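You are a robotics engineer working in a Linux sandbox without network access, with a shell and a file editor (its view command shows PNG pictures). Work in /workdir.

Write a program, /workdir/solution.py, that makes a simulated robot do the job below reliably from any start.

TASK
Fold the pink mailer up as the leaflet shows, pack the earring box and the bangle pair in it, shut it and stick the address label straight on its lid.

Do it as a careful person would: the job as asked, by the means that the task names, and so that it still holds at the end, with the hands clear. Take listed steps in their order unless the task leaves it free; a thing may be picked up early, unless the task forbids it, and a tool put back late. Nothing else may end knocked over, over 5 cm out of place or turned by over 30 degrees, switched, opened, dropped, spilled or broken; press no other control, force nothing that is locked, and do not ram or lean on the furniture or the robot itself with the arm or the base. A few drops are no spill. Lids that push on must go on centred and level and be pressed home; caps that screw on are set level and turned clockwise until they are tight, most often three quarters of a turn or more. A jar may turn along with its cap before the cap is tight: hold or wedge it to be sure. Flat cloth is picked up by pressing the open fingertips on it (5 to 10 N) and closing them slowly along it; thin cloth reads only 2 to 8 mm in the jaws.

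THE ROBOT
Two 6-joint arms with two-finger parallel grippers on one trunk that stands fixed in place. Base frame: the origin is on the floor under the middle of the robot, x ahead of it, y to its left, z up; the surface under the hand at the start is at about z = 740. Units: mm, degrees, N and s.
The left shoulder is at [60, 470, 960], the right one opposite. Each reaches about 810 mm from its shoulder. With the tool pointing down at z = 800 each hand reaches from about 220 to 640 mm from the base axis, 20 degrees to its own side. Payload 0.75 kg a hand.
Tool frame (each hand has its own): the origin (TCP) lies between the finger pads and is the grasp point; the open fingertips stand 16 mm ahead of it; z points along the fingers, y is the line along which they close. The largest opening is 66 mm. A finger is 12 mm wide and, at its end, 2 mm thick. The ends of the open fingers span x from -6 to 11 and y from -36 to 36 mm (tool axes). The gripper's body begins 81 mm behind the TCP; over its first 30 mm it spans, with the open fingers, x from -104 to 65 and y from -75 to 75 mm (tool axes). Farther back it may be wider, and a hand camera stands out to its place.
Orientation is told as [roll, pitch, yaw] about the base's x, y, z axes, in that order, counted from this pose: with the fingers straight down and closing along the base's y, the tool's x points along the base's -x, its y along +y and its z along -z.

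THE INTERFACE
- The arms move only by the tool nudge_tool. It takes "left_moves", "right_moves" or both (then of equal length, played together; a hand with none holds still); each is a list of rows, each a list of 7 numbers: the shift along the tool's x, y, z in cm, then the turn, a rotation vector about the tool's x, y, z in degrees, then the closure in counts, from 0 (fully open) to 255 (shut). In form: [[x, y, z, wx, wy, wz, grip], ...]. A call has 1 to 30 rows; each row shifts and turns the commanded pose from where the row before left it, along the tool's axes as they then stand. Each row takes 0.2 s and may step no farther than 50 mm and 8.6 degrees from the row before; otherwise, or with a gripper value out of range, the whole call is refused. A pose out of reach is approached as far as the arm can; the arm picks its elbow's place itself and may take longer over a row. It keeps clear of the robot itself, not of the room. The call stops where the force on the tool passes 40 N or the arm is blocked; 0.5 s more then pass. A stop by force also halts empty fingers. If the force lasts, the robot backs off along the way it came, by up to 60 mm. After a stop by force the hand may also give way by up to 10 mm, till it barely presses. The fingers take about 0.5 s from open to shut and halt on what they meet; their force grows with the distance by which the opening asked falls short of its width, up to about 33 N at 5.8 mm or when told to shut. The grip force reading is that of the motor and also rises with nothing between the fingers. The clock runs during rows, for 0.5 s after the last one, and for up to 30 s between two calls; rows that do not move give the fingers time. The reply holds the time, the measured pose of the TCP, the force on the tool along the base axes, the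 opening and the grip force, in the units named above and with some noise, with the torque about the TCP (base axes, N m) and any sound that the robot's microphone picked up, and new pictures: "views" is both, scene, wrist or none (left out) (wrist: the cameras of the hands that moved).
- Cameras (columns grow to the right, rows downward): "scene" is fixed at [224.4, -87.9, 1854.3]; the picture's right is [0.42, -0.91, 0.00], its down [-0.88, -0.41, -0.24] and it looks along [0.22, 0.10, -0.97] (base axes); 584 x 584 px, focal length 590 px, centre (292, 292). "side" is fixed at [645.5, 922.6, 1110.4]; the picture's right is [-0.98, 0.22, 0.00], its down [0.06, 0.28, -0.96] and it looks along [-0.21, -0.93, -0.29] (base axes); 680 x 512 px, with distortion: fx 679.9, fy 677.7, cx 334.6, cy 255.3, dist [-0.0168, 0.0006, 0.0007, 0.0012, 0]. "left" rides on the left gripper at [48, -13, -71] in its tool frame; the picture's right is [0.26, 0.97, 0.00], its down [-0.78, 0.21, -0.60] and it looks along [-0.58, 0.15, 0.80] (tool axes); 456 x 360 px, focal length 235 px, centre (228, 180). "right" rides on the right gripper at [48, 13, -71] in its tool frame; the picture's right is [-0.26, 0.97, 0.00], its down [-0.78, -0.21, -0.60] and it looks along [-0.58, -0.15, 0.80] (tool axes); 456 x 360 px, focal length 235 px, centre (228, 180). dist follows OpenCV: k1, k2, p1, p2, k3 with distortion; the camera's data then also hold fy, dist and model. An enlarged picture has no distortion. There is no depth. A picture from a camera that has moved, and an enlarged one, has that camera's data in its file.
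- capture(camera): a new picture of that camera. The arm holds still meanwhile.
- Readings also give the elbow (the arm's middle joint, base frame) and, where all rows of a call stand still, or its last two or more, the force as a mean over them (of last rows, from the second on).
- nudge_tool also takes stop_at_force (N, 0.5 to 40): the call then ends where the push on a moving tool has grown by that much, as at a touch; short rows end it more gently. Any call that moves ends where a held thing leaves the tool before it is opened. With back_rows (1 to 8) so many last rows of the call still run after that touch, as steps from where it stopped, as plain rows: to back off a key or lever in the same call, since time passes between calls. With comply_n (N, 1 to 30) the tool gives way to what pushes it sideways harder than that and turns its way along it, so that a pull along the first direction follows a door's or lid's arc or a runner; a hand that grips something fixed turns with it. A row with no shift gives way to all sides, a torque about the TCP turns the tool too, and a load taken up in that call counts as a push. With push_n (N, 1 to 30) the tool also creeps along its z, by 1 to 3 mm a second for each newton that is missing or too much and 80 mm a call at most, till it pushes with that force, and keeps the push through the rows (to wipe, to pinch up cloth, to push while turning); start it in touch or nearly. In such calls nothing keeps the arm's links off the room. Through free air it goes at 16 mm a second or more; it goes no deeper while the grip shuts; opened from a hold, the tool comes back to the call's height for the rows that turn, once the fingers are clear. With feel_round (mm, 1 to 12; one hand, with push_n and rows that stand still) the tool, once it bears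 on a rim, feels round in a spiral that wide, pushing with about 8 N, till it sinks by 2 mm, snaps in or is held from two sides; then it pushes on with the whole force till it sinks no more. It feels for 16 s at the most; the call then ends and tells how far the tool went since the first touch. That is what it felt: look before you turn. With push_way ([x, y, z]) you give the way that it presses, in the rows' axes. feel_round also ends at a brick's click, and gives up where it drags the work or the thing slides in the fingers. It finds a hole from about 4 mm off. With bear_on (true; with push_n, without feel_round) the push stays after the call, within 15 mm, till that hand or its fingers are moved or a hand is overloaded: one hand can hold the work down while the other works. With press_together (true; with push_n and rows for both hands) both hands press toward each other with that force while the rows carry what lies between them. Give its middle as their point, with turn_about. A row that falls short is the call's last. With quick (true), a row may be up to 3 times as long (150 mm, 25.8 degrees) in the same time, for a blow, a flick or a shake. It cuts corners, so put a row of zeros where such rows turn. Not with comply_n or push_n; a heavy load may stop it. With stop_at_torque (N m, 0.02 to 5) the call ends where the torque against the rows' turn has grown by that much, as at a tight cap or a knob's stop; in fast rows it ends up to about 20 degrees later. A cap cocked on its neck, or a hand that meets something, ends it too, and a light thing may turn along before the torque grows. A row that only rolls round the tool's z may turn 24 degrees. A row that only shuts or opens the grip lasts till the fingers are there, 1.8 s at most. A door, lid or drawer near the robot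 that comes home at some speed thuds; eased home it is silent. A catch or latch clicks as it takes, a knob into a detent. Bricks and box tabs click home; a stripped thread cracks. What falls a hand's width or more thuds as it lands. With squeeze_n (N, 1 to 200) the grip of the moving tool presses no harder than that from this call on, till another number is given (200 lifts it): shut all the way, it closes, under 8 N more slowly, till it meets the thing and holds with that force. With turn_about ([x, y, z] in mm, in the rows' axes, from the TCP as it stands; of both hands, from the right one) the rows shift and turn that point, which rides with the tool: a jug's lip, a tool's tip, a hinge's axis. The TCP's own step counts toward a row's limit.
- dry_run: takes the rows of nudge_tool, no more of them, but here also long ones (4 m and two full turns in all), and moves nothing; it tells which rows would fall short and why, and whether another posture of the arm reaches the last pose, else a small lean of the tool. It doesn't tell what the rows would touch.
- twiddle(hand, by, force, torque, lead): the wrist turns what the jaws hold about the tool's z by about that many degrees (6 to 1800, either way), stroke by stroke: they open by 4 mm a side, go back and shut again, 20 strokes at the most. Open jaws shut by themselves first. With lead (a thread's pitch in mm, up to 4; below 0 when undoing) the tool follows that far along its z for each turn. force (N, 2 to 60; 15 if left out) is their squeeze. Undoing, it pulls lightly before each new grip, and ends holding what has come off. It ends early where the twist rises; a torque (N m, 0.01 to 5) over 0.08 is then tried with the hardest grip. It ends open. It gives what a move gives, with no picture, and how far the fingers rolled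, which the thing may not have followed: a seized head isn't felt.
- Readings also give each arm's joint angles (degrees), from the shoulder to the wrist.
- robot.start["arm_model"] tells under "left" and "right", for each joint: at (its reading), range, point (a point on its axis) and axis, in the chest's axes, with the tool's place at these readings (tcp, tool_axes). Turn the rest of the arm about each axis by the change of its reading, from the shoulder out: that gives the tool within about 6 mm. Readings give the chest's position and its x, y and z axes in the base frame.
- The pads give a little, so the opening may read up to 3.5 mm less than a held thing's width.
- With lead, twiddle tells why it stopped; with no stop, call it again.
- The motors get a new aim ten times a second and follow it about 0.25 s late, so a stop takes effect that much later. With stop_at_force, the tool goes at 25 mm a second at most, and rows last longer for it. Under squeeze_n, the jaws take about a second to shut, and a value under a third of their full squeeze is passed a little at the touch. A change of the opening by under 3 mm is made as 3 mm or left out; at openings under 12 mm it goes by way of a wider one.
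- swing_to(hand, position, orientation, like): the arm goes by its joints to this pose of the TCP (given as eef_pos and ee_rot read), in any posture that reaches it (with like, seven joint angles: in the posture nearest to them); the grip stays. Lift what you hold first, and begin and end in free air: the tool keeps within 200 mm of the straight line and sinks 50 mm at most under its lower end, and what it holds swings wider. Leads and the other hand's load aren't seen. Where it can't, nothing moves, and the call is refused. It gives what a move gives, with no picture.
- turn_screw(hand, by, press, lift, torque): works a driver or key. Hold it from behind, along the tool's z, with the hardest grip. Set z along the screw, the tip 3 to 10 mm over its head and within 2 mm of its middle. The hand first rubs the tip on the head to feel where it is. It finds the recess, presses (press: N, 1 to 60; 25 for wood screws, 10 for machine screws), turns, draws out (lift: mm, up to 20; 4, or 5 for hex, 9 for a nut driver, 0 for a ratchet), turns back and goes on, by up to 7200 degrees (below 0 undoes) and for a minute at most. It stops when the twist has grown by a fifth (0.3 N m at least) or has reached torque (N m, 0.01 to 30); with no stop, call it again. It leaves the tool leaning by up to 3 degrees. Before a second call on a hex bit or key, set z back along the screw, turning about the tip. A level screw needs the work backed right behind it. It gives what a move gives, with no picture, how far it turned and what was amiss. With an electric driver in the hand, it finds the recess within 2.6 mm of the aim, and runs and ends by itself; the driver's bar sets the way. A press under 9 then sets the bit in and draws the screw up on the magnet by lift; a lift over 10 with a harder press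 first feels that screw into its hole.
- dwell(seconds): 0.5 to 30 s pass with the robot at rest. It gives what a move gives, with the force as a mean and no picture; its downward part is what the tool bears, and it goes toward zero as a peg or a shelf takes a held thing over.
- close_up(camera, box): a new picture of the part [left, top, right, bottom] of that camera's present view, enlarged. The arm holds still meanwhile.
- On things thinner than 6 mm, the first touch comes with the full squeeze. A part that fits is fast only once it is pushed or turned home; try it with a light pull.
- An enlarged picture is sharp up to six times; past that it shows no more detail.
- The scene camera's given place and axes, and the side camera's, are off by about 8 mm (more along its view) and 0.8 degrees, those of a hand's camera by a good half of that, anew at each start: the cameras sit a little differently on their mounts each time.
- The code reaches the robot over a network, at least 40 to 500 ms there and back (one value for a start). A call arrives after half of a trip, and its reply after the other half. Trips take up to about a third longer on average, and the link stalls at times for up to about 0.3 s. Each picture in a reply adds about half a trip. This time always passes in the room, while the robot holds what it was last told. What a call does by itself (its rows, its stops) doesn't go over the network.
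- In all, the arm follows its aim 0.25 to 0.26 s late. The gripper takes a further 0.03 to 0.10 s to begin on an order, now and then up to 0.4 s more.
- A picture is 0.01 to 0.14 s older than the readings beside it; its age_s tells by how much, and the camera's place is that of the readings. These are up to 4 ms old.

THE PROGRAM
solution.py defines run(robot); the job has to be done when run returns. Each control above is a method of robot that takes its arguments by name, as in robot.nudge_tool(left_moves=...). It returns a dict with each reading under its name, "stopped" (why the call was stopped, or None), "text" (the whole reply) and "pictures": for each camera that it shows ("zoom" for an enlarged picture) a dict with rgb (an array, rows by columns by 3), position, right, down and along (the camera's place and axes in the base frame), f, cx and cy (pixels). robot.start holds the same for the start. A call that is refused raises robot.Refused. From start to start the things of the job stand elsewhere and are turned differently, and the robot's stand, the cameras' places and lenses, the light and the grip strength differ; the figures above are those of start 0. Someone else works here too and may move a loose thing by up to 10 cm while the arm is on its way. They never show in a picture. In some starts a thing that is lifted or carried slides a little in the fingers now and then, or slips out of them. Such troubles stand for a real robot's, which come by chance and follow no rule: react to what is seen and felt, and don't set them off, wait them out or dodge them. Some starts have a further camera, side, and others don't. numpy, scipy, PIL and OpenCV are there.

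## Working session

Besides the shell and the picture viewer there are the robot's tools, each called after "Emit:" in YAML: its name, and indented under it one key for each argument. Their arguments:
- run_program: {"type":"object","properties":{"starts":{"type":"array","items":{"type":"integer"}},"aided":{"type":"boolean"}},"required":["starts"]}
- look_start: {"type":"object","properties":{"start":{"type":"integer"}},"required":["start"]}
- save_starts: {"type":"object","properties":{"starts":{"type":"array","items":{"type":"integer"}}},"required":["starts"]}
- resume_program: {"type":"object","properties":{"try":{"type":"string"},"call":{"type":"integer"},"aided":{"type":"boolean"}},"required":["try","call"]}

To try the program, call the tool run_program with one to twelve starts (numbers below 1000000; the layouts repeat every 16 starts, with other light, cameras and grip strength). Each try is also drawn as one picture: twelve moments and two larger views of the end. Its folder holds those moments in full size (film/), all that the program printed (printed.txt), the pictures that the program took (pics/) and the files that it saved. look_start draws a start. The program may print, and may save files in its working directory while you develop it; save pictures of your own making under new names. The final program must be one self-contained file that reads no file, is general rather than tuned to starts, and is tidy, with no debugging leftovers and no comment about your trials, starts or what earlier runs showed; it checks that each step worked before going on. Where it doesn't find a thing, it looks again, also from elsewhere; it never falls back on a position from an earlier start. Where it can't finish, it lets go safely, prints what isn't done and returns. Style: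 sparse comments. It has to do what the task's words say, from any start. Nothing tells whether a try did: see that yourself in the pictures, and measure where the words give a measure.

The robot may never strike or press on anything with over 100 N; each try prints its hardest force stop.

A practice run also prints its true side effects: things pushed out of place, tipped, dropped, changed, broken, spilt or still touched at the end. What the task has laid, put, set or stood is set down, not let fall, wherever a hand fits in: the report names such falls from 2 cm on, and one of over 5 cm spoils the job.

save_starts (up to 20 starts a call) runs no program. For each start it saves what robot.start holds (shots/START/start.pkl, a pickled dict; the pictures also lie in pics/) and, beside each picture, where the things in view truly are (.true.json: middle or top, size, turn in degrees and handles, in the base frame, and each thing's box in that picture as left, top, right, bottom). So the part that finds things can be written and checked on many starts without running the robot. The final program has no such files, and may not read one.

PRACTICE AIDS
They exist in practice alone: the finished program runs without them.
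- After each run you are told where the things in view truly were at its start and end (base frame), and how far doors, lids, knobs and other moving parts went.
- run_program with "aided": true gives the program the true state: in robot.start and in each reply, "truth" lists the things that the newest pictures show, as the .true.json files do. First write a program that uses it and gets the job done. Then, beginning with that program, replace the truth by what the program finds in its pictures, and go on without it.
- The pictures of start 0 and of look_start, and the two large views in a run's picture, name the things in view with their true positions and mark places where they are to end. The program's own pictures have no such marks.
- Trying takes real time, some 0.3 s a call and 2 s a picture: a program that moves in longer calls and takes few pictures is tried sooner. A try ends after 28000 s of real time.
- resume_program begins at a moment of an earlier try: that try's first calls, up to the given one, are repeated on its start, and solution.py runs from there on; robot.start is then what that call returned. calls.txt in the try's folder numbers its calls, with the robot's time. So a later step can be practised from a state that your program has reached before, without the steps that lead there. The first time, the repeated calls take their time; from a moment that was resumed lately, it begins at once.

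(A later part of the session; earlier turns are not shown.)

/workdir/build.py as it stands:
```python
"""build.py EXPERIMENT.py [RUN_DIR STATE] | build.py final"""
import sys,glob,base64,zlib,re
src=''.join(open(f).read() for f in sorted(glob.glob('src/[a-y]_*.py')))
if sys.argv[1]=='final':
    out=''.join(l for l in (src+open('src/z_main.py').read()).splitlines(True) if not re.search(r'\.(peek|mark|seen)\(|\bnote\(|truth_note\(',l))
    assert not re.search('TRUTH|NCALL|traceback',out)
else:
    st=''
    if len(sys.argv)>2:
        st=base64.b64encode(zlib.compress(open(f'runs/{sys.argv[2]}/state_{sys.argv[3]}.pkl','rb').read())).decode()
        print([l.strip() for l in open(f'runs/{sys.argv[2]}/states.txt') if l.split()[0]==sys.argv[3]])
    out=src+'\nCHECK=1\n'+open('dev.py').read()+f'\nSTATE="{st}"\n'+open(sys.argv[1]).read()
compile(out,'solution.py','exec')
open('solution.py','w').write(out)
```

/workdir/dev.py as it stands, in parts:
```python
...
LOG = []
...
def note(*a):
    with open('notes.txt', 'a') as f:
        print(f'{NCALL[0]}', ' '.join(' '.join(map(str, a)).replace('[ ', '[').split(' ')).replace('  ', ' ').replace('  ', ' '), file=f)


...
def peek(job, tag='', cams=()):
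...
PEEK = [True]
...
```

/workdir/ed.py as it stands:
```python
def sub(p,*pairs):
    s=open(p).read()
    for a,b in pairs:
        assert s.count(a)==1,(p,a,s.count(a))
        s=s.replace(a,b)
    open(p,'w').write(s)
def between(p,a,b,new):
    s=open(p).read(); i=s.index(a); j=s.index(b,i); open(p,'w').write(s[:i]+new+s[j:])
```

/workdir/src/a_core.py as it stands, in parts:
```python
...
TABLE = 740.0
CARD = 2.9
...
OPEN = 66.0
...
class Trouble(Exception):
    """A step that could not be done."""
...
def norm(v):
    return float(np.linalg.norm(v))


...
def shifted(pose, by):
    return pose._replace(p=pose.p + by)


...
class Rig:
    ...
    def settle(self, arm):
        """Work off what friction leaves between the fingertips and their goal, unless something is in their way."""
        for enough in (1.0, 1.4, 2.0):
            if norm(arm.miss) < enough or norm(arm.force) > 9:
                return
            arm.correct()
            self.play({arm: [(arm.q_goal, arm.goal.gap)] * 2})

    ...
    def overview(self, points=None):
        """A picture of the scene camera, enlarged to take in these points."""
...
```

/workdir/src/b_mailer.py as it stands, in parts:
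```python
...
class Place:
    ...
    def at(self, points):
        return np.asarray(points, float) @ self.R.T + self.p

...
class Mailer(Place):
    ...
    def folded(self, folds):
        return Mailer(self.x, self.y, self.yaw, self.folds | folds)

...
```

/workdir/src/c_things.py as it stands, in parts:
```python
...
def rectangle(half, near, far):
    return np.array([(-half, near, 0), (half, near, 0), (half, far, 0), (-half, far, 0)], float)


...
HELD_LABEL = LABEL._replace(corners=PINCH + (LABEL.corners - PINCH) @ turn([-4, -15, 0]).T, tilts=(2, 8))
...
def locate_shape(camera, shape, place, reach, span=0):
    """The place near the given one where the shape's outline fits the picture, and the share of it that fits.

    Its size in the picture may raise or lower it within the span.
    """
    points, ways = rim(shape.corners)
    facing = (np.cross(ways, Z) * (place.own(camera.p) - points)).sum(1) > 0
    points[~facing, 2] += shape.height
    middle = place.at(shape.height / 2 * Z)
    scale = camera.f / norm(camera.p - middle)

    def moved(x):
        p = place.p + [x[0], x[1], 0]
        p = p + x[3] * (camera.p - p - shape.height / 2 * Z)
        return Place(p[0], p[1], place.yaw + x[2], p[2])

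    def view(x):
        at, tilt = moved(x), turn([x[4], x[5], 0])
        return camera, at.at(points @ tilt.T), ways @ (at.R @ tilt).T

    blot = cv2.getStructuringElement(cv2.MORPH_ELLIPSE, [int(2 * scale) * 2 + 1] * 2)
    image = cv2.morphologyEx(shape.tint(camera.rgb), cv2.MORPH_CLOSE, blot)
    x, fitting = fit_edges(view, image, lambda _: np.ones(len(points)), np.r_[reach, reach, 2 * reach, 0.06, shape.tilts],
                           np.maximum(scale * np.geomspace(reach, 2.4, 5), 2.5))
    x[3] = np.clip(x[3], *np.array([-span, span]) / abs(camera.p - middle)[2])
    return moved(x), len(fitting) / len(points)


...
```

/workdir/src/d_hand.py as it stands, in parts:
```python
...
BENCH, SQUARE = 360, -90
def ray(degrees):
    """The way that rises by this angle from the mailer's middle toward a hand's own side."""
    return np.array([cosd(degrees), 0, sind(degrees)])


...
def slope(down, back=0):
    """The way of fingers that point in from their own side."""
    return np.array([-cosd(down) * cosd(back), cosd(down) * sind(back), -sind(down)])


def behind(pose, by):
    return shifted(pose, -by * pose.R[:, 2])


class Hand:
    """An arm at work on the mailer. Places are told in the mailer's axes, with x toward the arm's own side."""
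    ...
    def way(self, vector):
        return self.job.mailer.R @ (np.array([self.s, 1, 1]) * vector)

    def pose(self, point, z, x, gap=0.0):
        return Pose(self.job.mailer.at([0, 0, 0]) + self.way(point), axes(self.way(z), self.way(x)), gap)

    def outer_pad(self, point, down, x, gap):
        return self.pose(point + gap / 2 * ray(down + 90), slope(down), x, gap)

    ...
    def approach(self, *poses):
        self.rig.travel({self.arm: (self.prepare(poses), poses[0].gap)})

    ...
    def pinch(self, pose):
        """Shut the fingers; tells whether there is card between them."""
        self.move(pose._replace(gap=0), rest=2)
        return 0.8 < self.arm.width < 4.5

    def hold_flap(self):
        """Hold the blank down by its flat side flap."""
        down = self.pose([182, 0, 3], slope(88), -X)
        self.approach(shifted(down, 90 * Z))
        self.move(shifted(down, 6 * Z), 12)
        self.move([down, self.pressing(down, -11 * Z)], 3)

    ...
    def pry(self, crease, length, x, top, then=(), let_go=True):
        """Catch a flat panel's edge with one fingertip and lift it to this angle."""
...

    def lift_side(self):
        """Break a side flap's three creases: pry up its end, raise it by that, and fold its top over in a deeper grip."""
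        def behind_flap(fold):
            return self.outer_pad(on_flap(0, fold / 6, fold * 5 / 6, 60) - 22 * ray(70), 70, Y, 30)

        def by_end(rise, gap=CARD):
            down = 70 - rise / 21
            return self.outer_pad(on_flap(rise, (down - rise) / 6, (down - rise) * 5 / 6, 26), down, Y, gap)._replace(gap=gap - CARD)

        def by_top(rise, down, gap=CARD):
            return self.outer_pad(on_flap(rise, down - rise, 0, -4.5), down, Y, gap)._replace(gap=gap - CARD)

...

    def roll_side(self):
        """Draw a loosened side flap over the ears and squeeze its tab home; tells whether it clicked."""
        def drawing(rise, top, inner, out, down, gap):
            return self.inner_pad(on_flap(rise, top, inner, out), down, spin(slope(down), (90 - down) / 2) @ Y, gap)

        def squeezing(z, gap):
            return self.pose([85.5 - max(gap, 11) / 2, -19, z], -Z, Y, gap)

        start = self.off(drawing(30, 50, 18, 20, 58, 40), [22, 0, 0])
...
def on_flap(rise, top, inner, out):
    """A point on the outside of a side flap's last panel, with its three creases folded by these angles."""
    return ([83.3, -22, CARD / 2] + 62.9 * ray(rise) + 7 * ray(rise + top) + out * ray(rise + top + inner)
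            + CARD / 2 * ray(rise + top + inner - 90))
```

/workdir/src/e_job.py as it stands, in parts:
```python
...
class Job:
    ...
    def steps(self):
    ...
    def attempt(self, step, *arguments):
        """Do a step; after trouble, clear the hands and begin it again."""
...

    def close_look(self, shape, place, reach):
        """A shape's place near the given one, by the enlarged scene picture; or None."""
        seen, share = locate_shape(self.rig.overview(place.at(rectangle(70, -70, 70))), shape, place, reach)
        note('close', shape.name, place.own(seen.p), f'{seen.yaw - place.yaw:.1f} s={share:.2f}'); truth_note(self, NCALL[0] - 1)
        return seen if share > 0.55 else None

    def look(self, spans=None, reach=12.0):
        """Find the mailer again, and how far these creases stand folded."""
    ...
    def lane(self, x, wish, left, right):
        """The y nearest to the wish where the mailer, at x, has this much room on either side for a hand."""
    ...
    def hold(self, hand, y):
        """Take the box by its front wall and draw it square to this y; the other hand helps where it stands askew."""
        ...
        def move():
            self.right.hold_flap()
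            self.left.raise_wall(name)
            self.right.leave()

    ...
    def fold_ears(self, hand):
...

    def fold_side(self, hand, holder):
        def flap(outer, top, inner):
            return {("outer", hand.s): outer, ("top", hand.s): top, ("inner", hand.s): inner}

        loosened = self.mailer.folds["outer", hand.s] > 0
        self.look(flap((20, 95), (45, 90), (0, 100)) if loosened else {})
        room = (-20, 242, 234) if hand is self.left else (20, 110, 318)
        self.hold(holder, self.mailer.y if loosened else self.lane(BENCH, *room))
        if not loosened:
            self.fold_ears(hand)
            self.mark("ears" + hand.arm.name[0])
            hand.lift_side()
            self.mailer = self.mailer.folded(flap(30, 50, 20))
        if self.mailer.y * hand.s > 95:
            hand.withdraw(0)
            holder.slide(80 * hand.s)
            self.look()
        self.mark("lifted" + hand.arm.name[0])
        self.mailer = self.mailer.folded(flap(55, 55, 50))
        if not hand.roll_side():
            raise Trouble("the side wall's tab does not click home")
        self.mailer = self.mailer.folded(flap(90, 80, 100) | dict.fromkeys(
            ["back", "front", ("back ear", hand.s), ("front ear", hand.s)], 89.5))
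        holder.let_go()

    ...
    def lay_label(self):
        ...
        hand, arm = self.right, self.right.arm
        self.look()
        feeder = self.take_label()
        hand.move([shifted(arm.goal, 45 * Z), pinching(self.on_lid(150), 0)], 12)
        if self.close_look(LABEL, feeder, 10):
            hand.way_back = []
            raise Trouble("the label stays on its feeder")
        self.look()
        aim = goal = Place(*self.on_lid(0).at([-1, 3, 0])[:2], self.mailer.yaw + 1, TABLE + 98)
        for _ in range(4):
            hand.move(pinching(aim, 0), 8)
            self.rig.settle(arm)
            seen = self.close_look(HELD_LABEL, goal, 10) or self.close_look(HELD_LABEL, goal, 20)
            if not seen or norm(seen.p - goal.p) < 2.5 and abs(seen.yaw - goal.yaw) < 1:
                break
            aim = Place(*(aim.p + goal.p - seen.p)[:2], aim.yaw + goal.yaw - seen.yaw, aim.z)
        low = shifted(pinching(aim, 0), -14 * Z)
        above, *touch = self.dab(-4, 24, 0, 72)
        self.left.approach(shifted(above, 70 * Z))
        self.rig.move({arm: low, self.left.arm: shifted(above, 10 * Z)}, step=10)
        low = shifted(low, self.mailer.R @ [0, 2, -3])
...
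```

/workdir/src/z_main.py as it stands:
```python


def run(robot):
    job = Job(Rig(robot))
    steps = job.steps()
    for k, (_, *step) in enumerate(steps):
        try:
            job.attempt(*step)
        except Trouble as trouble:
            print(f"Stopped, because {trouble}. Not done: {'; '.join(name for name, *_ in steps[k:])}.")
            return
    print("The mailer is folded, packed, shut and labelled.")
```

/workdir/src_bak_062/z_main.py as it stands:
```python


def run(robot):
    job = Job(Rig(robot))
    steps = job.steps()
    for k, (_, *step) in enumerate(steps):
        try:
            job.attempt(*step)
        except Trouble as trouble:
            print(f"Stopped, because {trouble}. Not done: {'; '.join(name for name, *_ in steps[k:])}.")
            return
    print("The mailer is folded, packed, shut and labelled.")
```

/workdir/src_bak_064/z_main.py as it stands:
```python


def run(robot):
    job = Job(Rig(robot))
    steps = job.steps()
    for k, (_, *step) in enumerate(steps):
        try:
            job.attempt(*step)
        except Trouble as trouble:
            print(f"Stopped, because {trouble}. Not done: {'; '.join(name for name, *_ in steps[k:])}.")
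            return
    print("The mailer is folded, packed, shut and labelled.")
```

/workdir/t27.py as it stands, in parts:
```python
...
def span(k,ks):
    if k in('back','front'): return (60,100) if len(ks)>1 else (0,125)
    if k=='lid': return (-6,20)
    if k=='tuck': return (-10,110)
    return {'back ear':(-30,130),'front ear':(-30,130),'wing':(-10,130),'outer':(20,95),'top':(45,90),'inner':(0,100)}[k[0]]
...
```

```bash
cd /workdir && python3 - <<'E'
from ed import *
between('src/d_hand.py','    def lift_side(self):','    def roll_side(self):',
'''    def by_top(self, rise, down):
        """The grip on a side flap's narrow top panel."""
        return self.outer_pad(on_flap(rise, down - rise, 0, -4.5), down, Y, CARD)._replace(gap=0)

    def round_flap(self, folds):
        """Poses that lead the open fingers down a raised side flap, clear of both its faces, to its top panel."""
        point, end = on_flap(*folds, -4.5), on_flap(*folds, 60)
        spread = max((end - point) @ ray(-24), 0)
        return [self.pose(point + share * (end - point) + (spread / 2 - 3) * ray(-24), slope(66), Y, min(spread + 32, OPEN))
                for share in (1.3, 0.5, 0)]

    def raise_side(self):
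        """Pry up a flat side flap's end and raise it by that, so that it springs back half way."""
        def behind_flap(fold):
            return self.outer_pad(on_flap(0, fold / 6, fold * 5 / 6, 60) - 22 * ray(70), 70, Y, 30)

        def by_end(rise):
            down = 70 - rise / 21
            return self.outer_pad(on_flap(rise, (down - rise) / 6, (down - rise) * 5 / 6, 26), down, Y, CARD)._replace(gap=0)

        ahead = [behind_flap(50), by_end(11), self.by_top(84, 66), self.by_top(48, 66), self.by_top(6, 102)]
        self.pry([150, -22, 0], 62, Y, 60, ahead)
        self.pry([150, -22, 0], 62, Y, 36, ahead, let_go=False)
        self.move([behind_flap(50), behind_flap(70)], 7)
        if not self.pinch(by_end(11)):
            raise Trouble("the side flap was missed")
        self.job.peek("side pinched", (self.arm.name,))
        self.move([by_end(rise) for rise in (20, 30, 40, 50, 60, 68, 76, 84, 72, 60)], 7)
        self.job.peek("raised", (self.arm.name,))

    def crease_side(self, folds):
        """Take a raised side flap in a deep grip and fold its top over."""
        above, *way = self.round_flap(folds)
        if norm(self.arm.goal.p - way[0].p) > 60:
            self.approach(shifted(above, 30 * Z), way[-1], self.by_top(84, 66), self.by_top(6, 102))
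            self.move(above, 10)
        self.move(way, 6)
        self.rig.settle(self.arm)
        self.job.peek("slid", (self.arm.name, "scene"))
        if norm(self.arm.miss) > 7 or not self.pinch(self.by_top(folds[0], 66)):
            raise Trouble("the side flap's top was missed")
        self.job.peek("deep", (self.arm.name,))
        self.move([self.by_top(*at) for at in ((60, 66), (72, 66), (86, 66), (72, 78), (60, 86))], 6)
        self.move([self.by_top(*at) for at in ((45, 92), (25, 98), (6, 102))], 6, rest=10)
        self.job.peek("top over", (self.arm.name, "side"))
        self.move([self.by_top(20, 96), self.by_top(40, 90)], 8)
        self.job.peek("back", (self.arm.name,))
        loose = self.arm.goal._replace(gap=24)
        self.move([loose, behind(loose, 75)], 9)
        self.job.peek("free", (self.arm.name, "side"))

''')
between('src/e_job.py','    def fold_side(self, hand, holder):','        if self.mailer.y * hand.s > 95:',
'''    def fold_side(self, hand, holder):
        creases = [(name, hand.s) for name in ("outer", "top", "inner")]

        def flap(*folds):
            return dict(zip(creases, folds))

        begun = self.mailer.folds[creases[0]] > 0
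        seen = self.look(flap((0.5, 95), (0, 90), (-5, 100)) if begun else {})
        folds = [seen[crease] for crease in creases]
        room = (-20, 242, 234) if hand is self.left else (20, 110, 318)
        self.hold(holder, self.mailer.y if begun else self.lane(BENCH, *room))
        if not begun:
            self.fold_ears(hand)
        self.mark("ears" + hand.arm.name[0])
        self.mailer = self.mailer.folded(flap(40, 15, 15))
        if folds[1] + folds[2] < 50:
            if folds[0] < 22:
                hand.raise_side()
                folds = 48, 0, 5
            hand.crease_side(folds)
''')
sub('src/e_job.py',
('''    def close_look(self, shape, place, reach):''','''    def close_look(self, shape, place, *reaches):'''),
('''        seen, share = locate_shape(self.rig.overview(place.at(rectangle(70, -70, 70))), shape, place, reach)
''','''        camera = self.rig.overview(place.at(rectangle(70, -70, 70)))
        seen, share = max((locate_shape(camera, shape, place, reach) for reach in reaches), key=lambda fit: fit[1])
'''),
('self.close_look(HELD_LABEL, goal, 10) or self.close_look(HELD_LABEL, goal, 20)','self.close_look(HELD_LABEL, goal, 10, 20)'),
('self.mailer.yaw + 1, TABLE + 98)','self.mailer.yaw, TABLE + 98)'),
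)
sub('src/c_things.py',('    Its size in the picture may raise or lower it within the span.','    Its size in the picture may raise or lower it within the span, and it may tilt by about the shape\'s tilts.'))
E
grep -n "def fold_side" -A 38 src/e_job.py; grep -n "def close_look" -A 8 src/e_job.py; cat t14.py | head -60; cat mock.py | head -80
```

```text
266:    def fold_side(self, hand, holder):
267-        creases = [(name, hand.s) for name in ("outer", "top", "inner")]
268-
269-        def flap(*folds):
270-            return dict(zip(creases, folds))
271-
272-        begun = self.mailer.folds[creases[0]] > 0
273-        seen = self.look(flap((0.5, 95), (0, 90), (-5, 100)) if begun else {})
274-        folds = [seen[crease] for crease in creases]
275-        room = (-20, 242, 234) if hand is self.left else (20, 110, 318)
276-        self.hold(holder, self.mailer.y if begun else self.lane(BENCH, *room))
277-        if not begun:
278-            self.fold_ears(hand)
279-        self.mark("ears" + hand.arm.name[0])
280-        self.mailer = self.mailer.folded(flap(40, 15, 15))
281-        if folds[1] + folds[2] < 50:
282-            if folds[0] < 22:
283-                hand.raise_side()
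284-                folds = 48, 0, 5
285-            hand.crease_side(folds)
286-        if self.mailer.y * hand.s > 95:
287-            hand.withdraw(0)
288-            holder.slide(80 * hand.s)
289-            self.look()
290-        self.mark("lifted" + hand.arm.name[0])
291-        self.mailer = self.mailer.folded(flap(55, 55, 50))
292-        if not hand.roll_side():
293-            raise Trouble("the side wall's tab does not click home")
294-        self.mailer = self.mailer.folded(flap(90, 80, 100) | dict.fromkeys(
295-            ["back", "front", ("back ear", hand.s), ("front ear", hand.s)], 89.5))
296-        holder.let_go()
297-
298-    # ---- packing
299-
300-    def packed(self, shape):
301-        return self.mailer.folds["front"] > 45 and (abs(self.mailer.own(self.places[shape.name].p)[:2]) < [55, 32]).all()
302-
303-    def best_grip(self, shape):
304-        """The thing's place, turned to that of its like sides by which the left hand takes it most easily."""
99:    def close_look(self, shape, place, *reaches):
100-        """A shape's place near the given one, by the enlarged scene picture; or None."""
101-        camera = self.rig.overview(place.at(rectangle(70, -70, 70)))
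102-        seen, share = max((locate_shape(camera, shape, place, reach) for reach in reaches), key=lambda fit: fit[1])
103-        note('close', shape.name, place.own(seen.p), f'{seen.yaw - place.yaw:.1f} s={share:.2f}'); truth_note(self, NCALL[0] - 1)
104-        return seen if share > 0.55 else None
105-
106-    def look(self, spans=None, reach=12.0):
107-        """Find the mailer again, and how far these creases stand folded."""
from mock import *
import mock as M, off
SRC=''.join(open(f).read() for f in sorted(glob.glob('src/[a-y]_*.py'))).split(chr(10))
G=Job.__init__.__globals__
G['note']=G['truth_note']=lambda *a,**k: None
_rec=MockRig.rec
WHERE={}
import os; DX=float(os.environ.get('DX',0))
def rec(self,k,v):
    if v<self.worst.get((self.phase,k),1e9):
        WHERE[self.phase,k]=[f'{f.name}:{SRC[f.lineno-1].strip()[:90] if f.filename.startswith(chr(60)) else 0}' for f in traceback.extract_stack() if f.name not in('rec','check','play','<module>','move','travel')][-2:]
    _rec(self,k,v)
MockRig.rec=rec
for n in (map(int,sys.argv[1:]) if sys.argv[1:] else range(16)):
    job=mock(n); job.mailer=job.mailer.moved([DX,0,0]); rig=job.rig; L,R=job.hands; ys=[]; T=LAY[n]
    for sh in (*GOODS,LABEL): t=T[sh.name]; job.places[sh.name]=Place(*t['centre'][:2],t['yaw'],t['foot_top_z'][0])
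    rig.look=lambda arm: None; rig.overview=lambda *a: None
    G['find_shape']=lambda cam,sh,*a: job.places[sh.name]
    def look_in(sh,job=job):
        x=-29 if sh is BANGLES else 36 if job.packed(sh) else 17
        job.places[sh.name]=Place(*job.mailer.at([x,6,0])[:2],-90)
    job.look_in=look_in; cl=[0]
    def close_look(sh,p,r): cl[0]+=1; return None if cl[0]==2 else p
    job.close_look=close_look
    G['lies_shut']=lambda cam,m: m.folds['lid']>45
    _take=job.take
    def take(sh):
        rig.skip|={'box' if sh is EARRING_BOX else 'bangle'}; rig.w=GRIPS[sh.name].width; s=set(rig.skip); rig.skip|={'board'}; r=_take(sh); return r
    job.take=take
    _chk=rig.check
    def check(qs,moving,job=job,rig=rig,_chk=_chk):
        _chk(qs,moving)
        if rig.phase in ('s5','s6') and rig.left in moving and job.mailer.own(rig.left.pose_at(*qs[rig.left]).p)[0]<-100:
            from scipy.spatial import cKDTree
            m=job.mailer.folded({'back':90}); P=hand_parts(rig.left,rig.left.pose_at(*qs[rig.left]))
            rig.rec('lid',cKDTree(m.edges(m.p+Z*999)[0][hanging_on(['lid'])]).query(np.vstack(list(P.values())))[0].min()-10)
    rig.check=check
    try:
        for k,(name,f,*a) in list(enumerate(job.steps()))[1:]:
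            rig.phase=f's{k}'
            if k==7: rig.skip-={'board'}; rig.w=1.9
            if k==10: rig.skip|={'label'}
            f(*a); ys.append(job.mailer.y)
    except Trouble as e: print('TROUBLE',rig.phase,e,[SRC[f.lineno-1].strip()[:90] for f in traceback.extract_tb(sys.exc_info()[2])[1:4]])
    l=T['address label']
    print(n,np.round(ys)[[i for i in (0,1,2,3,4,5,6) if i<len(ys)]],f't={rig.t:.0f} sw={rig.swings}',l['centre'],l['yaw'])
    for (ph,k),v in rig.worst.items():
        if v<(15 if k=="lid" or ph in ("s1","s2") and "drag" in str(WHERE[ph,k]) and "table" not in k else 4.4): print('   ',ph,k,round(v),WHERE[ph,k])
"""kinematic dry run of the job's steps on all layouts"""
from lay import *
import sys
def rect(c,yaw,x0,x1,y0,y1): return Mailer(c[0],c[1],yaw).at([[x0,y0,0],[x1,y0,0],[x1,y1,0],[x0,y1,0]])
def boxes(T):
    b,g,l=T['earring box'],T['bangle pair'],T['address label']
    mid=(np.array(b['centre'])+g['centre'])/2
    return dict(board=(Mailer(mid[0],mid[1],g['yaw']),(-60,60,-100,100,11)),box=(Mailer(*b['centre'][:2],b['yaw']),(-25,25,-25,25,30)),
      bangle=(Mailer(*g['centre'][:2],g['yaw']),(-31,31,-31,31,32)),feeder=(Mailer(*l['centre'][:2],l['yaw']),(-60,60,-5,113,75)),label=(Mailer(*l['centre'][:2],l['yaw']),(-25,25,-35,35,76)))
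def corners(B): m,(x0,x1,y0,y1,_)=B; return m.at([[x0,y0,0],[x1,y0,0],[x1,y1,0],[x0,y1,0]])
class MockRig(Rig):
    def setup(self,T): self.B=boxes(T); self.worst={}; self.t=0; self.phase=''; self.trace=[]; self.skip=set(); return self
    def call(self,name,**k): self.t+=k.get('seconds',0.5); return {}
    def rec(self,k,v):
        if v<self.worst.get((self.phase,k),1e9): self.worst[self.phase,k]=v
    def check(self,qs,moving):
        poses={a:a.pose_at(*qs[a]) for a in self.arms}
        for k,v in clearance(None,poses).items(): self.rec(k,v-(10 if k=='hands' else 0))
        for a in moving:
            q=qs[a][0]; lim=np.minimum(q-a.LOW,a.HIGH-q); self.rec(f'{a.name} J{lim.argmin()+1}',lim.min()+7.5); self.rec(f'{a.name} sing',abs(q[4]))
            self.rec(f'{a.name} reach',(q[2]-11.3)/2)
            P=np.vstack(list(hand_parts(a,poses[a]).values()))
            for k,(m,(x0,x1,y0,y1,h)) in self.B.items():
                if k in self.skip: continue
                u=m.own(P); self.rec(f'{a.name} {k}',np.max([x0-u[:,0],u[:,0]-x1,y0-u[:,1],u[:,1]-y1,u[:,2]-h],0).min())
    def swing(self,arm,q):
        self.t+=4; self.swings=getattr(self,'swings',0)+1; g=arm.goal.gap
        arm.q=q; arm.restart(q,q,g)
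    def play(self,tracks,**o):
        self.heard+='click'; n=max(map(len,tracks.values())); self.t+=0.2*n+0.7*((n+29)//30)
        for i in list(range(0,n,2))+[n-1]:
            qs={a:tracks[a][min(i,len(tracks[a])-1)] if a in tracks else (a.q_goal,a.goal.gap) for a in self.arms}
            self.check(qs,tracks); self.trace.append((self.phase,{a.name:a.pose_at(*qs[a]) for a in tracks}))
        for a,tr in tracks.items():
            for (q0,_),(q1,_) in zip([(a.q_goal,0)]+tr,tr): self.rec(f'{a.name} jump',25-abs(q1-q0).max())
            a.q=a.q_goal=tr[-1][0]; a.goal=a.pose_at(*tr[-1]); a.width=max(tr[-1][1],getattr(self,"w",1.9))
def mock(n):
    S=pickle.load(open(f'shots/{n}/start.pkl','rb'))
    class R: start=S
    T=LAY[n]; rig=MockRig(R()).setup(T); job=Job(rig); m=T['pink mailer']; job.mailer=Mailer(*m['centre'][:2],m['yaw'])
    job.look=lambda *a,**k: job.mailer.folds; job.peek=job.mark=lambda *a,**k: None
    for a in rig.arms: rig.swing(a,a.joints(Pose(np.array([280.,510*a.side,1020]),DOWN,OPEN)))
    ring=lambda c: np.vstack([np.linspace(a,b,12) for a,b in zip(c,np.roll(c,-1,0))])
    job.feeder,job.board=ring(corners(rig.B['feeder'])),ring(corners(rig.B['board'])); job.goods=np.array([T[k]['centre'] for k in ('earring box','bangle pair')])
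    return job
def report(job,lim=12):
    out={}
    for (ph,k),v in job.rig.worst.items():
        if v<lim: out.setdefault(ph,[]).append(f'{k}={v:.0f}')
    return ' | '.join(f'{p}: '+', '.join(v).replace('left','L').replace('right','R') for p,v in out.items())
```

```bash
cd /workdir && python3 - <<'E'
from ed import *
between('src/e_job.py','    def fold_side(self, hand, holder):','        if self.mailer.y * hand.s > 95:',
'''    def fold_side(self, hand, holder):
        creases = outer, top, _ = [(name, hand.s) for name in ("outer", "top", "inner")]

        def flap(*folds):
            return dict(zip(creases, folds))

        begun, creased = self.mailer.folds[outer] != 0, self.mailer.folds[top] > 40
        seen = self.look(flap((20, 95), (45, 90), (0, 100)) if creased else flap((0, 70), (0, 25), (-5, 45)) if begun else {})
        room = (-20, 242, 234) if hand is self.left else (20, 110, 318)
        self.hold(holder, self.mailer.y if begun else self.lane(BENCH, *room))
        if not begun:
            self.fold_ears(hand)
        self.mark("ears" + hand.arm.name[0])
        if not creased:
            self.mailer = self.mailer.folded(flap(40, 5, 10))
            folds = [seen[crease] for crease in creases] if seen[outer] > 22 else hand.raise_side()
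            hand.crease_side(folds)
            self.mailer = self.mailer.folded(flap(30, 50, 20))
''')
sub('src/d_hand.py',
('''        """Pry up a flat side flap's end and raise it by that, so that it springs back half way."""''',
 '''        """Pry up a flat side flap's end and raise it by that; gives the folds to which it springs back."""'''),
('''        self.job.peek("raised", (self.arm.name,))
''','''        self.job.peek("raised", (self.arm.name,))
        self.check_hold("side flap")
        return 48, 0, 5
'''),
('''        self.job.peek("top over", (self.arm.name, "side"))
''','''        self.job.peek("top over", (self.arm.name, "side"))
        self.check_hold("side flap")
'''),
('''    def hold_flap(self):''','''    def check_hold(self, name):
        if self.arm.width < 0.8:
            raise Trouble(f"the {name} slipped out of the fingers")

    def hold_flap(self):'''),
)
sub('t14.py',('def close_look(sh,p,r)','def close_look(sh,p,*r)'))
E
cat > x/inject.py <<'E'
PEEK[0]=False
FIRST,LAST=0,99
def experiment(job):
    todo={}
    _crease,_check=Hand.crease_side,Hand.check_hold
    def crease(self,folds):
        mode=todo.pop(self.s,None)
        if mode=='after':
            note('INJECT after'); raise Trouble('injected')
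        PEEK[0]=True
        try: _crease(self,folds)
        finally: PEEK[0]=False
    Hand.crease_side=crease
    _move=Hand.move
    def move(self,way,step=5.0,**o):
        if todo.get(self.s) in (3,5) and not isinstance(way,Pose) and len(way)==10 and step==7 and sys._getframe(1).f_code.co_name=='raise_side':
            n=todo.pop(self.s); note('INJECT slip',n); _move(self,way[:n],step); raise Trouble('injected')
        _move(self,way,step,**o)
    Hand.move=move
    for k,(name,*step) in enumerate(job.steps()):
        if k==1:
            n=int(abs(job.mailer.x+job.mailer.y))%6
            todo.update([{},{1:'after'},{-1:'after'},{1:5},{-1:3},{}][n])
        if FIRST<=k<=LAST:
            note('==',k,name,LOG[-1]['reply'].get('t') if LOG else ''); job.mark(f's{k}'); job.attempt(*step)
E
grep -n "def attempt" -A 14 src/e_job.py; time DX=8 python3 t14.py 0 2 4 5 8 12 14 15 2>&1 | grep -E "^[0-9]|TROU|s3|s4" | cut -c1-220
```

```text
70:    def attempt(self, step, *arguments):
71-        """Do a step; after trouble, clear the hands and begin it again."""
72-        for tries_left in (2, 1, 0):
73-            try:
74-                return step(*arguments)
75-            except Trouble:
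76-                note('TROUBLE', traceback.format_exc()[-700:])
77-                self.clear()
78-                if not tries_left:
79-                    raise
80-
81-    # ---- looking
82-
83-    def views(self, hand):
84-        """Pictures of the table on a hand's side, from ever other places."""
0 [-20. -20. -20.  70.  70.  70. 102.] t=879 sw=12 [378.0, -346.0, 815.0] -68.0
2 [-20. -18. -18.  73.  73.  73. 105.] t=878 sw=12 [389.0, -361.0, 815.0] -53.0
4 [-69. -66. -66.  29.  -6.  -6.  61.] t=895 sw=10 [310.0, -379.0, 815.0] -73.0
5 [ 17.  17.  17.  80.  80.  80. 133.] t=880 sw=15 [336.0, -276.0, 815.0] -105.0
8 [-20. -20. -20.  64.  64.  64.  96.] t=872 sw=12 [365.0, -367.0, 815.0] -56.0
12 [-42. -42. -42.  20.  20.  20.  20.] t=874 sw=12 [332.0, -434.0, 815.0] -100.0
14 [-20.  39.  39.  80.  80.  80. 155.] t=885 sw=15 [398.0, -256.0, 815.0] -89.0
15 [ -82. -135.  -80.   -3.  -38.  -38.   10.] t=928 sw=12 [429.0, -462.0, 815.0] -115.0
real	1m16.279s
user	1m15.967s
sys	0m0.205s
```

```bash
cd /workdir && python3 build.py x/inject.py
```

```text
(no output)
```

Emit:
run_program:
  starts: [200,207,209,210,212,213,214,215,219,220,221,222]
  aided: true

```text
start 200: the program ran to its end; ended at 479 s after 227 calls; force stops 0; side effects: none; picture: runs/067_start200/film.png
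truly, at the start (base frame, mm): pink mailer middle [308.0, -62.0, 741.0], turned -73.0 degrees; earring box middle [494.0, 299.0, 760.0], turned -101.0 degrees; pink mailer inside top [312.0, -61.0, 743.0], turned -73.0 degrees; bangle pair middle [394.0, 329.0, 761.0], turned -107.0 degrees; address label middle [365.0, -367.0, 815.0], turned -56.0 degrees; pink mailer left lid wing middle [438.0, 77.0, 741.0], turned to 0.0 degrees (shut 90.0, open 0.0); pink mailer left back ear middle [357.0, 60.0, 741.0], turned to 0.0 degrees (shut 90.0, open 0.0); pink mailer left inner wall middle [255.0, 114.0, 741.0], turned to -0.0 degrees (shut 90.0, open 0.0); order board middle [442.0, 314.0, 745.0], turned -107.0 degrees; pink mailer left wall top middle [265.0, 82.0, 741.0], turned to -0.0 degrees (shut 90.0, open 0.0); pink mailer left outer wall middle [275.0, 48.0, 741.0], turned to -0.0 degrees (shut 90.0, open 0.0); pink mailer lid middle [466.0, -14.0, 741.0], turned to -0.0 degrees (shut 90.0, open 0.0); pink mailer right outer wall middle [341.0, -172.0, 741.0], turned to -0.0 degrees (shut 90.0, open 0.0); pink mailer back wall middle [388.0, -38.0, 741.0], turned to -0.0 degrees (shut 90.0, open 0.0); pink mailer right front ear middle [259.0, -183.0, 741.0], turned to -0.0 degrees (shut 90.0, open 0.0); pink mailer right wall top middle [351.0, -205.0, 741.0], turned to -0.0 degrees (shut 90.0, open 0.0)
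truly, at the end (base frame, mm): pink mailer middle [364.0, -19.0, 741.0], turned -92.0 degrees; earring box middle [494.0, 299.0, 760.0], turned -101.0 degrees; pink mailer inside top [368.0, -19.0, 743.0], turned -92.0 degrees; bangle pair middle [394.0, 329.0, 761.0], turned -107.0 degrees; address label middle [365.0, -367.0, 815.0], turned -56.0 degrees; label feeder middle [404.0, -340.0, 777.0], turned -56.0 degrees; order board middle [442.0, 314.0, 745.0], turned -107.0 degrees; pink mailer left inner wall middle [370.0, 143.0, 803.0], turned to 6.9 degrees (shut 90.0, open 0.0); pink mailer left wall top middle [369.0, 119.0, 780.0], turned to 3.6 degrees (shut 90.0, open 0.0); pink mailer left lid wing middle [430.0, 74.0, 854.0], turned to 1.3 degrees (shut 90.0, open 0.0); pink mailer right lid wing middle [423.0, -116.0, 854.0], turned to -0.5 degrees (shut 90.0, open 0.0); pink mailer right inner wall middle [357.0, -202.0, 742.0], turned to 0.1 degrees (shut 90.0, open 0.0); pink mailer left outer wall middle [368.0, 90.0, 760.0], turned to 34.7 degrees (shut 90.0, open 0.0); pink mailer right wall top middle [358.0, -169.0, 742.0], turned to -0.1 degrees (shut 90.0, open 0.0); pink mailer left front ear middle [337.0, 60.0, 772.0], turned to 94.9 degrees (shut 90.0, open 0.0); pink mailer left back ear middle [399.0, 57.0, 774.0], turned to 96.0 degrees (shut 90.0, open 0.0)
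truly, parts that move: pink mailer left lid wing turns from 90 (shut) to 0 (open) degrees: 0 at the start, 0 to 3.1 on the way, 1.3 at the end; pink mailer left back ear turns from 90 (shut) to 0 (open) degrees: 0 at the start, -38 to 166 on the way, 96 at the end; pink mailer left inner wall turns from 90 (shut) to 0 (open) degrees: -0 at the start, -0 to 47.6 on the way, 6.9 at the end; pink mailer left wall top turns from 90 (shut) to 0 (open) degrees: -0 at the start, -0.4 to 15 on the way, 3.6 at the end; pink mailer left outer wall turns from 90 (shut) to 0 (open) degrees: -0 at the start, -0.1 to 59.5 on the way, 34.7 at the end; pink mailer lid turns from 90 (shut) to 0 (open) degrees: -0 at the start, -0 to 1.5 on the way, 1 at the end; pink mailer right outer wall turns from 90 (shut) to 0 (open) degrees: -0 at the start, -5.7 to 4.3 on the way, 0.3 at the end; pink mailer back wall turns from 90 (shut) to 0 (open) degrees: -0 at the start, -0 to 146 on the way, 83.8 at the end
reply'].get('t') if LOG else ''); job.mark(f's{k}'); job.attempt(*step)
                                                                                   ~~~~~~~~~~~^^^^^^^
  File "solution.py", line 1348, in attempt
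    return step(*arguments)
  File "solution.py", line 1556, in fold_side
    hand.crease_side(folds)
    ~~~~~~~~~~~~~~~~^^^^^^^
  File "solution.py", line 2025, in crease
    try: _crease(self,folds)
         ~~~~~~~^^^^^^^^^^^^
  File "solution.py", line 1136, in crease_side
    raise Trouble("the side flap's top was missed")
<run_path>.Trouble: the side flap's top was missed

start 207: the program ran to its end; ended at 1124 s after 503 calls; force stops 0; side effects: none; picture: runs/067_start207/film.png
truly, at the start (base frame, mm): pink mailer middle [382.0, -136.0, 741.0], turned -109.0 degrees; earring box middle [479.0, 177.0, 760.0], turned -115.0 degrees; pink mailer inside top [386.0, -137.0, 743.0], turned -109.0 degrees; bangle pair middle [388.0, 230.0, 761.0], turned -121.0 degrees; address label middle [429.0, -462.0, 815.0], turned -115.0 degrees; pink mailer right wall top middle [334.0, -278.0, 741.0], turned to -0.0 degrees (shut 90.0, open 0.0); pink mailer right outer wall middle [345.0, -245.0, 741.0], turned to -0.0 degrees (shut 90.0, open 0.0); pink mailer right inner wall middle [323.0, -310.0, 741.0], turned to -0.0 degrees (shut 90.0, open 0.0); pink mailer right front ear middle [272.0, -207.0, 741.0], turned to -0.0 degrees (shut 90.0, open 0.0); pink mailer right back ear middle [427.0, -259.0, 741.0], turned to 0.0 degrees (shut 90.0, open 0.0); pink mailer left front ear middle [338.0, -12.0, 741.0], turned to -0.0 degrees (shut 90.0, open 0.0); pink mailer left inner wall middle [441.0, 39.0, 741.0], turned to -0.0 degrees (shut 90.0, open 0.0); order board middle [431.0, 205.0, 745.0], turned -121.0 degrees; pink mailer left wall top middle [430.0, 6.0, 741.0], turned to -0.0 degrees (shut 90.0, open 0.0); pink mailer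 left outer wall middle [419.0, -27.0, 741.0], turned to -0.0 degrees (shut 90.0, open 0.0); pink mailer front wall middle [304.0, -109.0, 741.0], turned to 0.0 degrees (shut 90.0, open 0.0)
truly, at the end (base frame, mm): pink mailer middle [374.0, 22.0, 741.0], turned -89.0 degrees; earring box middle [383.0, -14.0, 752.0], turned -89.0 degrees; pink mailer inside top [378.0, 22.0, 743.0], turned -89.0 degrees; bangle pair middle [384.0, 60.0, 753.0], turned -122.0 degrees; address label middle [378.0, -3.0, 804.0], turned -90.0 degrees; order board middle [431.0, 205.0, 745.0], turned -121.0 degrees; pink mailer left wall top middle [373.0, 102.0, 805.0], turned to 81.7 degrees (shut 90.0, open 0.0); pink mailer left front ear middle [344.0, 102.0, 772.0], turned to 89.5 degrees (shut 90.0, open 0.0); pink mailer left outer wall middle [373.0, 105.0, 773.0], turned to 89.6 degrees (shut 90.0, open 0.0); pink mailer left inner wall middle [373.0, 98.0, 775.0], turned to 97.5 degrees (shut 90.0, open 0.0); pink mailer left lid wing middle [375.0, 93.0, 779.0], turned to 91.1 degrees (shut 90.0, open 0.0); pink mailer left back ear middle [401.0, 102.0, 771.0], turned to 89.5 degrees (shut 90.0, open 0.0); pink mailer right wall top middle [375.0, -58.0, 805.0], turned to 81.8 degrees (shut 90.0, open 0.0)
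truly, parts that move: pink mailer right wall top turns from 90 (shut) to 0 (open) degrees: -0 at the start, -0.6 to 98.1 on the way, 81.8 at the end; pink mailer right outer wall turns from 90 (shut) to 0 (open) degrees: -0 at the start, -8.5 to 90.2 on the way, 89.6 at the end; pink mailer right inner wall turns from 90 (shut) to 0 (open) degrees: -0 at the start, -0 to 108.9 on the way, 97.5 at the end; pink mailer right front ear turns from 90 (shut) to 0 (open) degrees: -0 at the start, -32.6 to 165.3 on the way, 89.9 at the end; pink mailer right back ear turns from 90 (shut) to 0 (open) degrees: 0 at the start, -27.4 to 168.7 on the way, 90 at the end; pink mailer left front ear turns from 90 (shut) to 0 (open) degrees: -0 at the start, -44.2 to 163.3 on the way, 89.5 at the end; pink mailer left inner wall turns from 90 (shut) to 0 (open) degrees: -0 at the start, -0 to 106.5 on the way, 97.5 at the end; pink mailer left wall top turns from 90 (shut) to 0 (open) degrees: -0 at the start, -0.2 to 94.7 on the way, 81.7 at the end

start 209: the program ran to its end; ended at 1102 s after 461 calls; force stops 0; side effects: none; picture: runs/067_start209/film.png
truly, at the start (base frame, mm): pink mailer middle [290.0, 32.0, 741.0], turned -78.0 degrees; earring box middle [358.0, 451.0, 760.0], turned -30.0 degrees; pink mailer inside top [294.0, 32.0, 743.0], turned -78.0 degrees; bangle pair middle [297.0, 365.0, 761.0], turned -36.0 degrees; address label middle [396.0, -325.0, 815.0], turned -67.0 degrees; order board middle [326.0, 406.0, 745.0], turned -36.0 degrees; pink mailer right outer wall middle [315.0, -81.0, 741.0], turned to -0.0 degrees (shut 90.0, open 0.0); pink mailer front wall middle [209.0, 14.0, 741.0], turned to 0.0 degrees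 (shut 90.0, open 0.0); pink mailer right front ear middle [232.0, -86.0, 741.0], turned to -0.0 degrees (shut 90.0, open 0.0); pink mailer back wall middle [371.0, 49.0, 741.0], turned to -0.0 degrees (shut 90.0, open 0.0); pink mailer right wall top middle [322.0, -115.0, 741.0], turned to -0.0 degrees (shut 90.0, open 0.0); pink mailer right back ear middle [392.0, -51.0, 741.0], turned to 0.0 degrees (shut 90.0, open 0.0); pink mailer right inner wall middle [330.0, -148.0, 741.0], turned to -0.0 degrees (shut 90.0, open 0.0); pink mailer left outer wall middle [265.0, 144.0, 741.0], turned to -0.0 degrees (shut 90.0, open 0.0); pink mailer left front ear middle [188.0, 114.0, 741.0], turned to -0.0 degrees (shut 90.0, open 0.0); pink mailer left lid wing middle [430.0, 160.0, 741.0], turned to 0.0 degrees (shut 90.0, open 0.0)
truly, at the end (base frame, mm): pink mailer middle [364.0, 131.0, 741.0], turned -90.0 degrees; earring box middle [375.0, 93.0, 752.0], turned -89.0 degrees; pink mailer inside top [368.0, 131.0, 743.0], turned -90.0 degrees; bangle pair middle [371.0, 161.0, 753.0], turned -93.0 degrees; address label middle [364.0, 110.0, 804.0], turned -90.0 degrees; order board middle [326.0, 406.0, 745.0], turned -36.0 degrees; pink mailer left wall top middle [364.0, 211.0, 805.0], turned to 82.3 degrees (shut 90.0, open 0.0); pink mailer left outer wall middle [364.0, 215.0, 773.0], turned to 89.6 degrees (shut 90.0, open 0.0); pink mailer left front ear middle [335.0, 211.0, 772.0], turned to 89.5 degrees (shut 90.0, open 0.0); pink mailer left inner wall middle [364.0, 207.0, 775.0], turned to 97.0 degrees (shut 90.0, open 0.0); pink mailer left lid wing middle [365.0, 202.0, 779.0], turned to 92.3 degrees (shut 90.0, open 0.0); pink mailer left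 back ear middle [392.0, 211.0, 771.0], turned to 89.5 degrees (shut 90.0, open 0.0); pink mailer right wall top middle [364.0, 51.0, 805.0], turned to 83.6 degrees (shut 90.0, open 0.0); pink mailer lid middle [364.0, 131.0, 802.0], turned to 91.5 degrees (shut 90.0, open 0.0); pink mailer front wall middle [312.0, 131.0, 773.0], turned to 89.3 degrees (shut 90.0, open 0.0); pink mailer tuck flap middle [315.0, 131.0, 772.0], turned to 88.1 degrees (shut 90.0, open 0.0)
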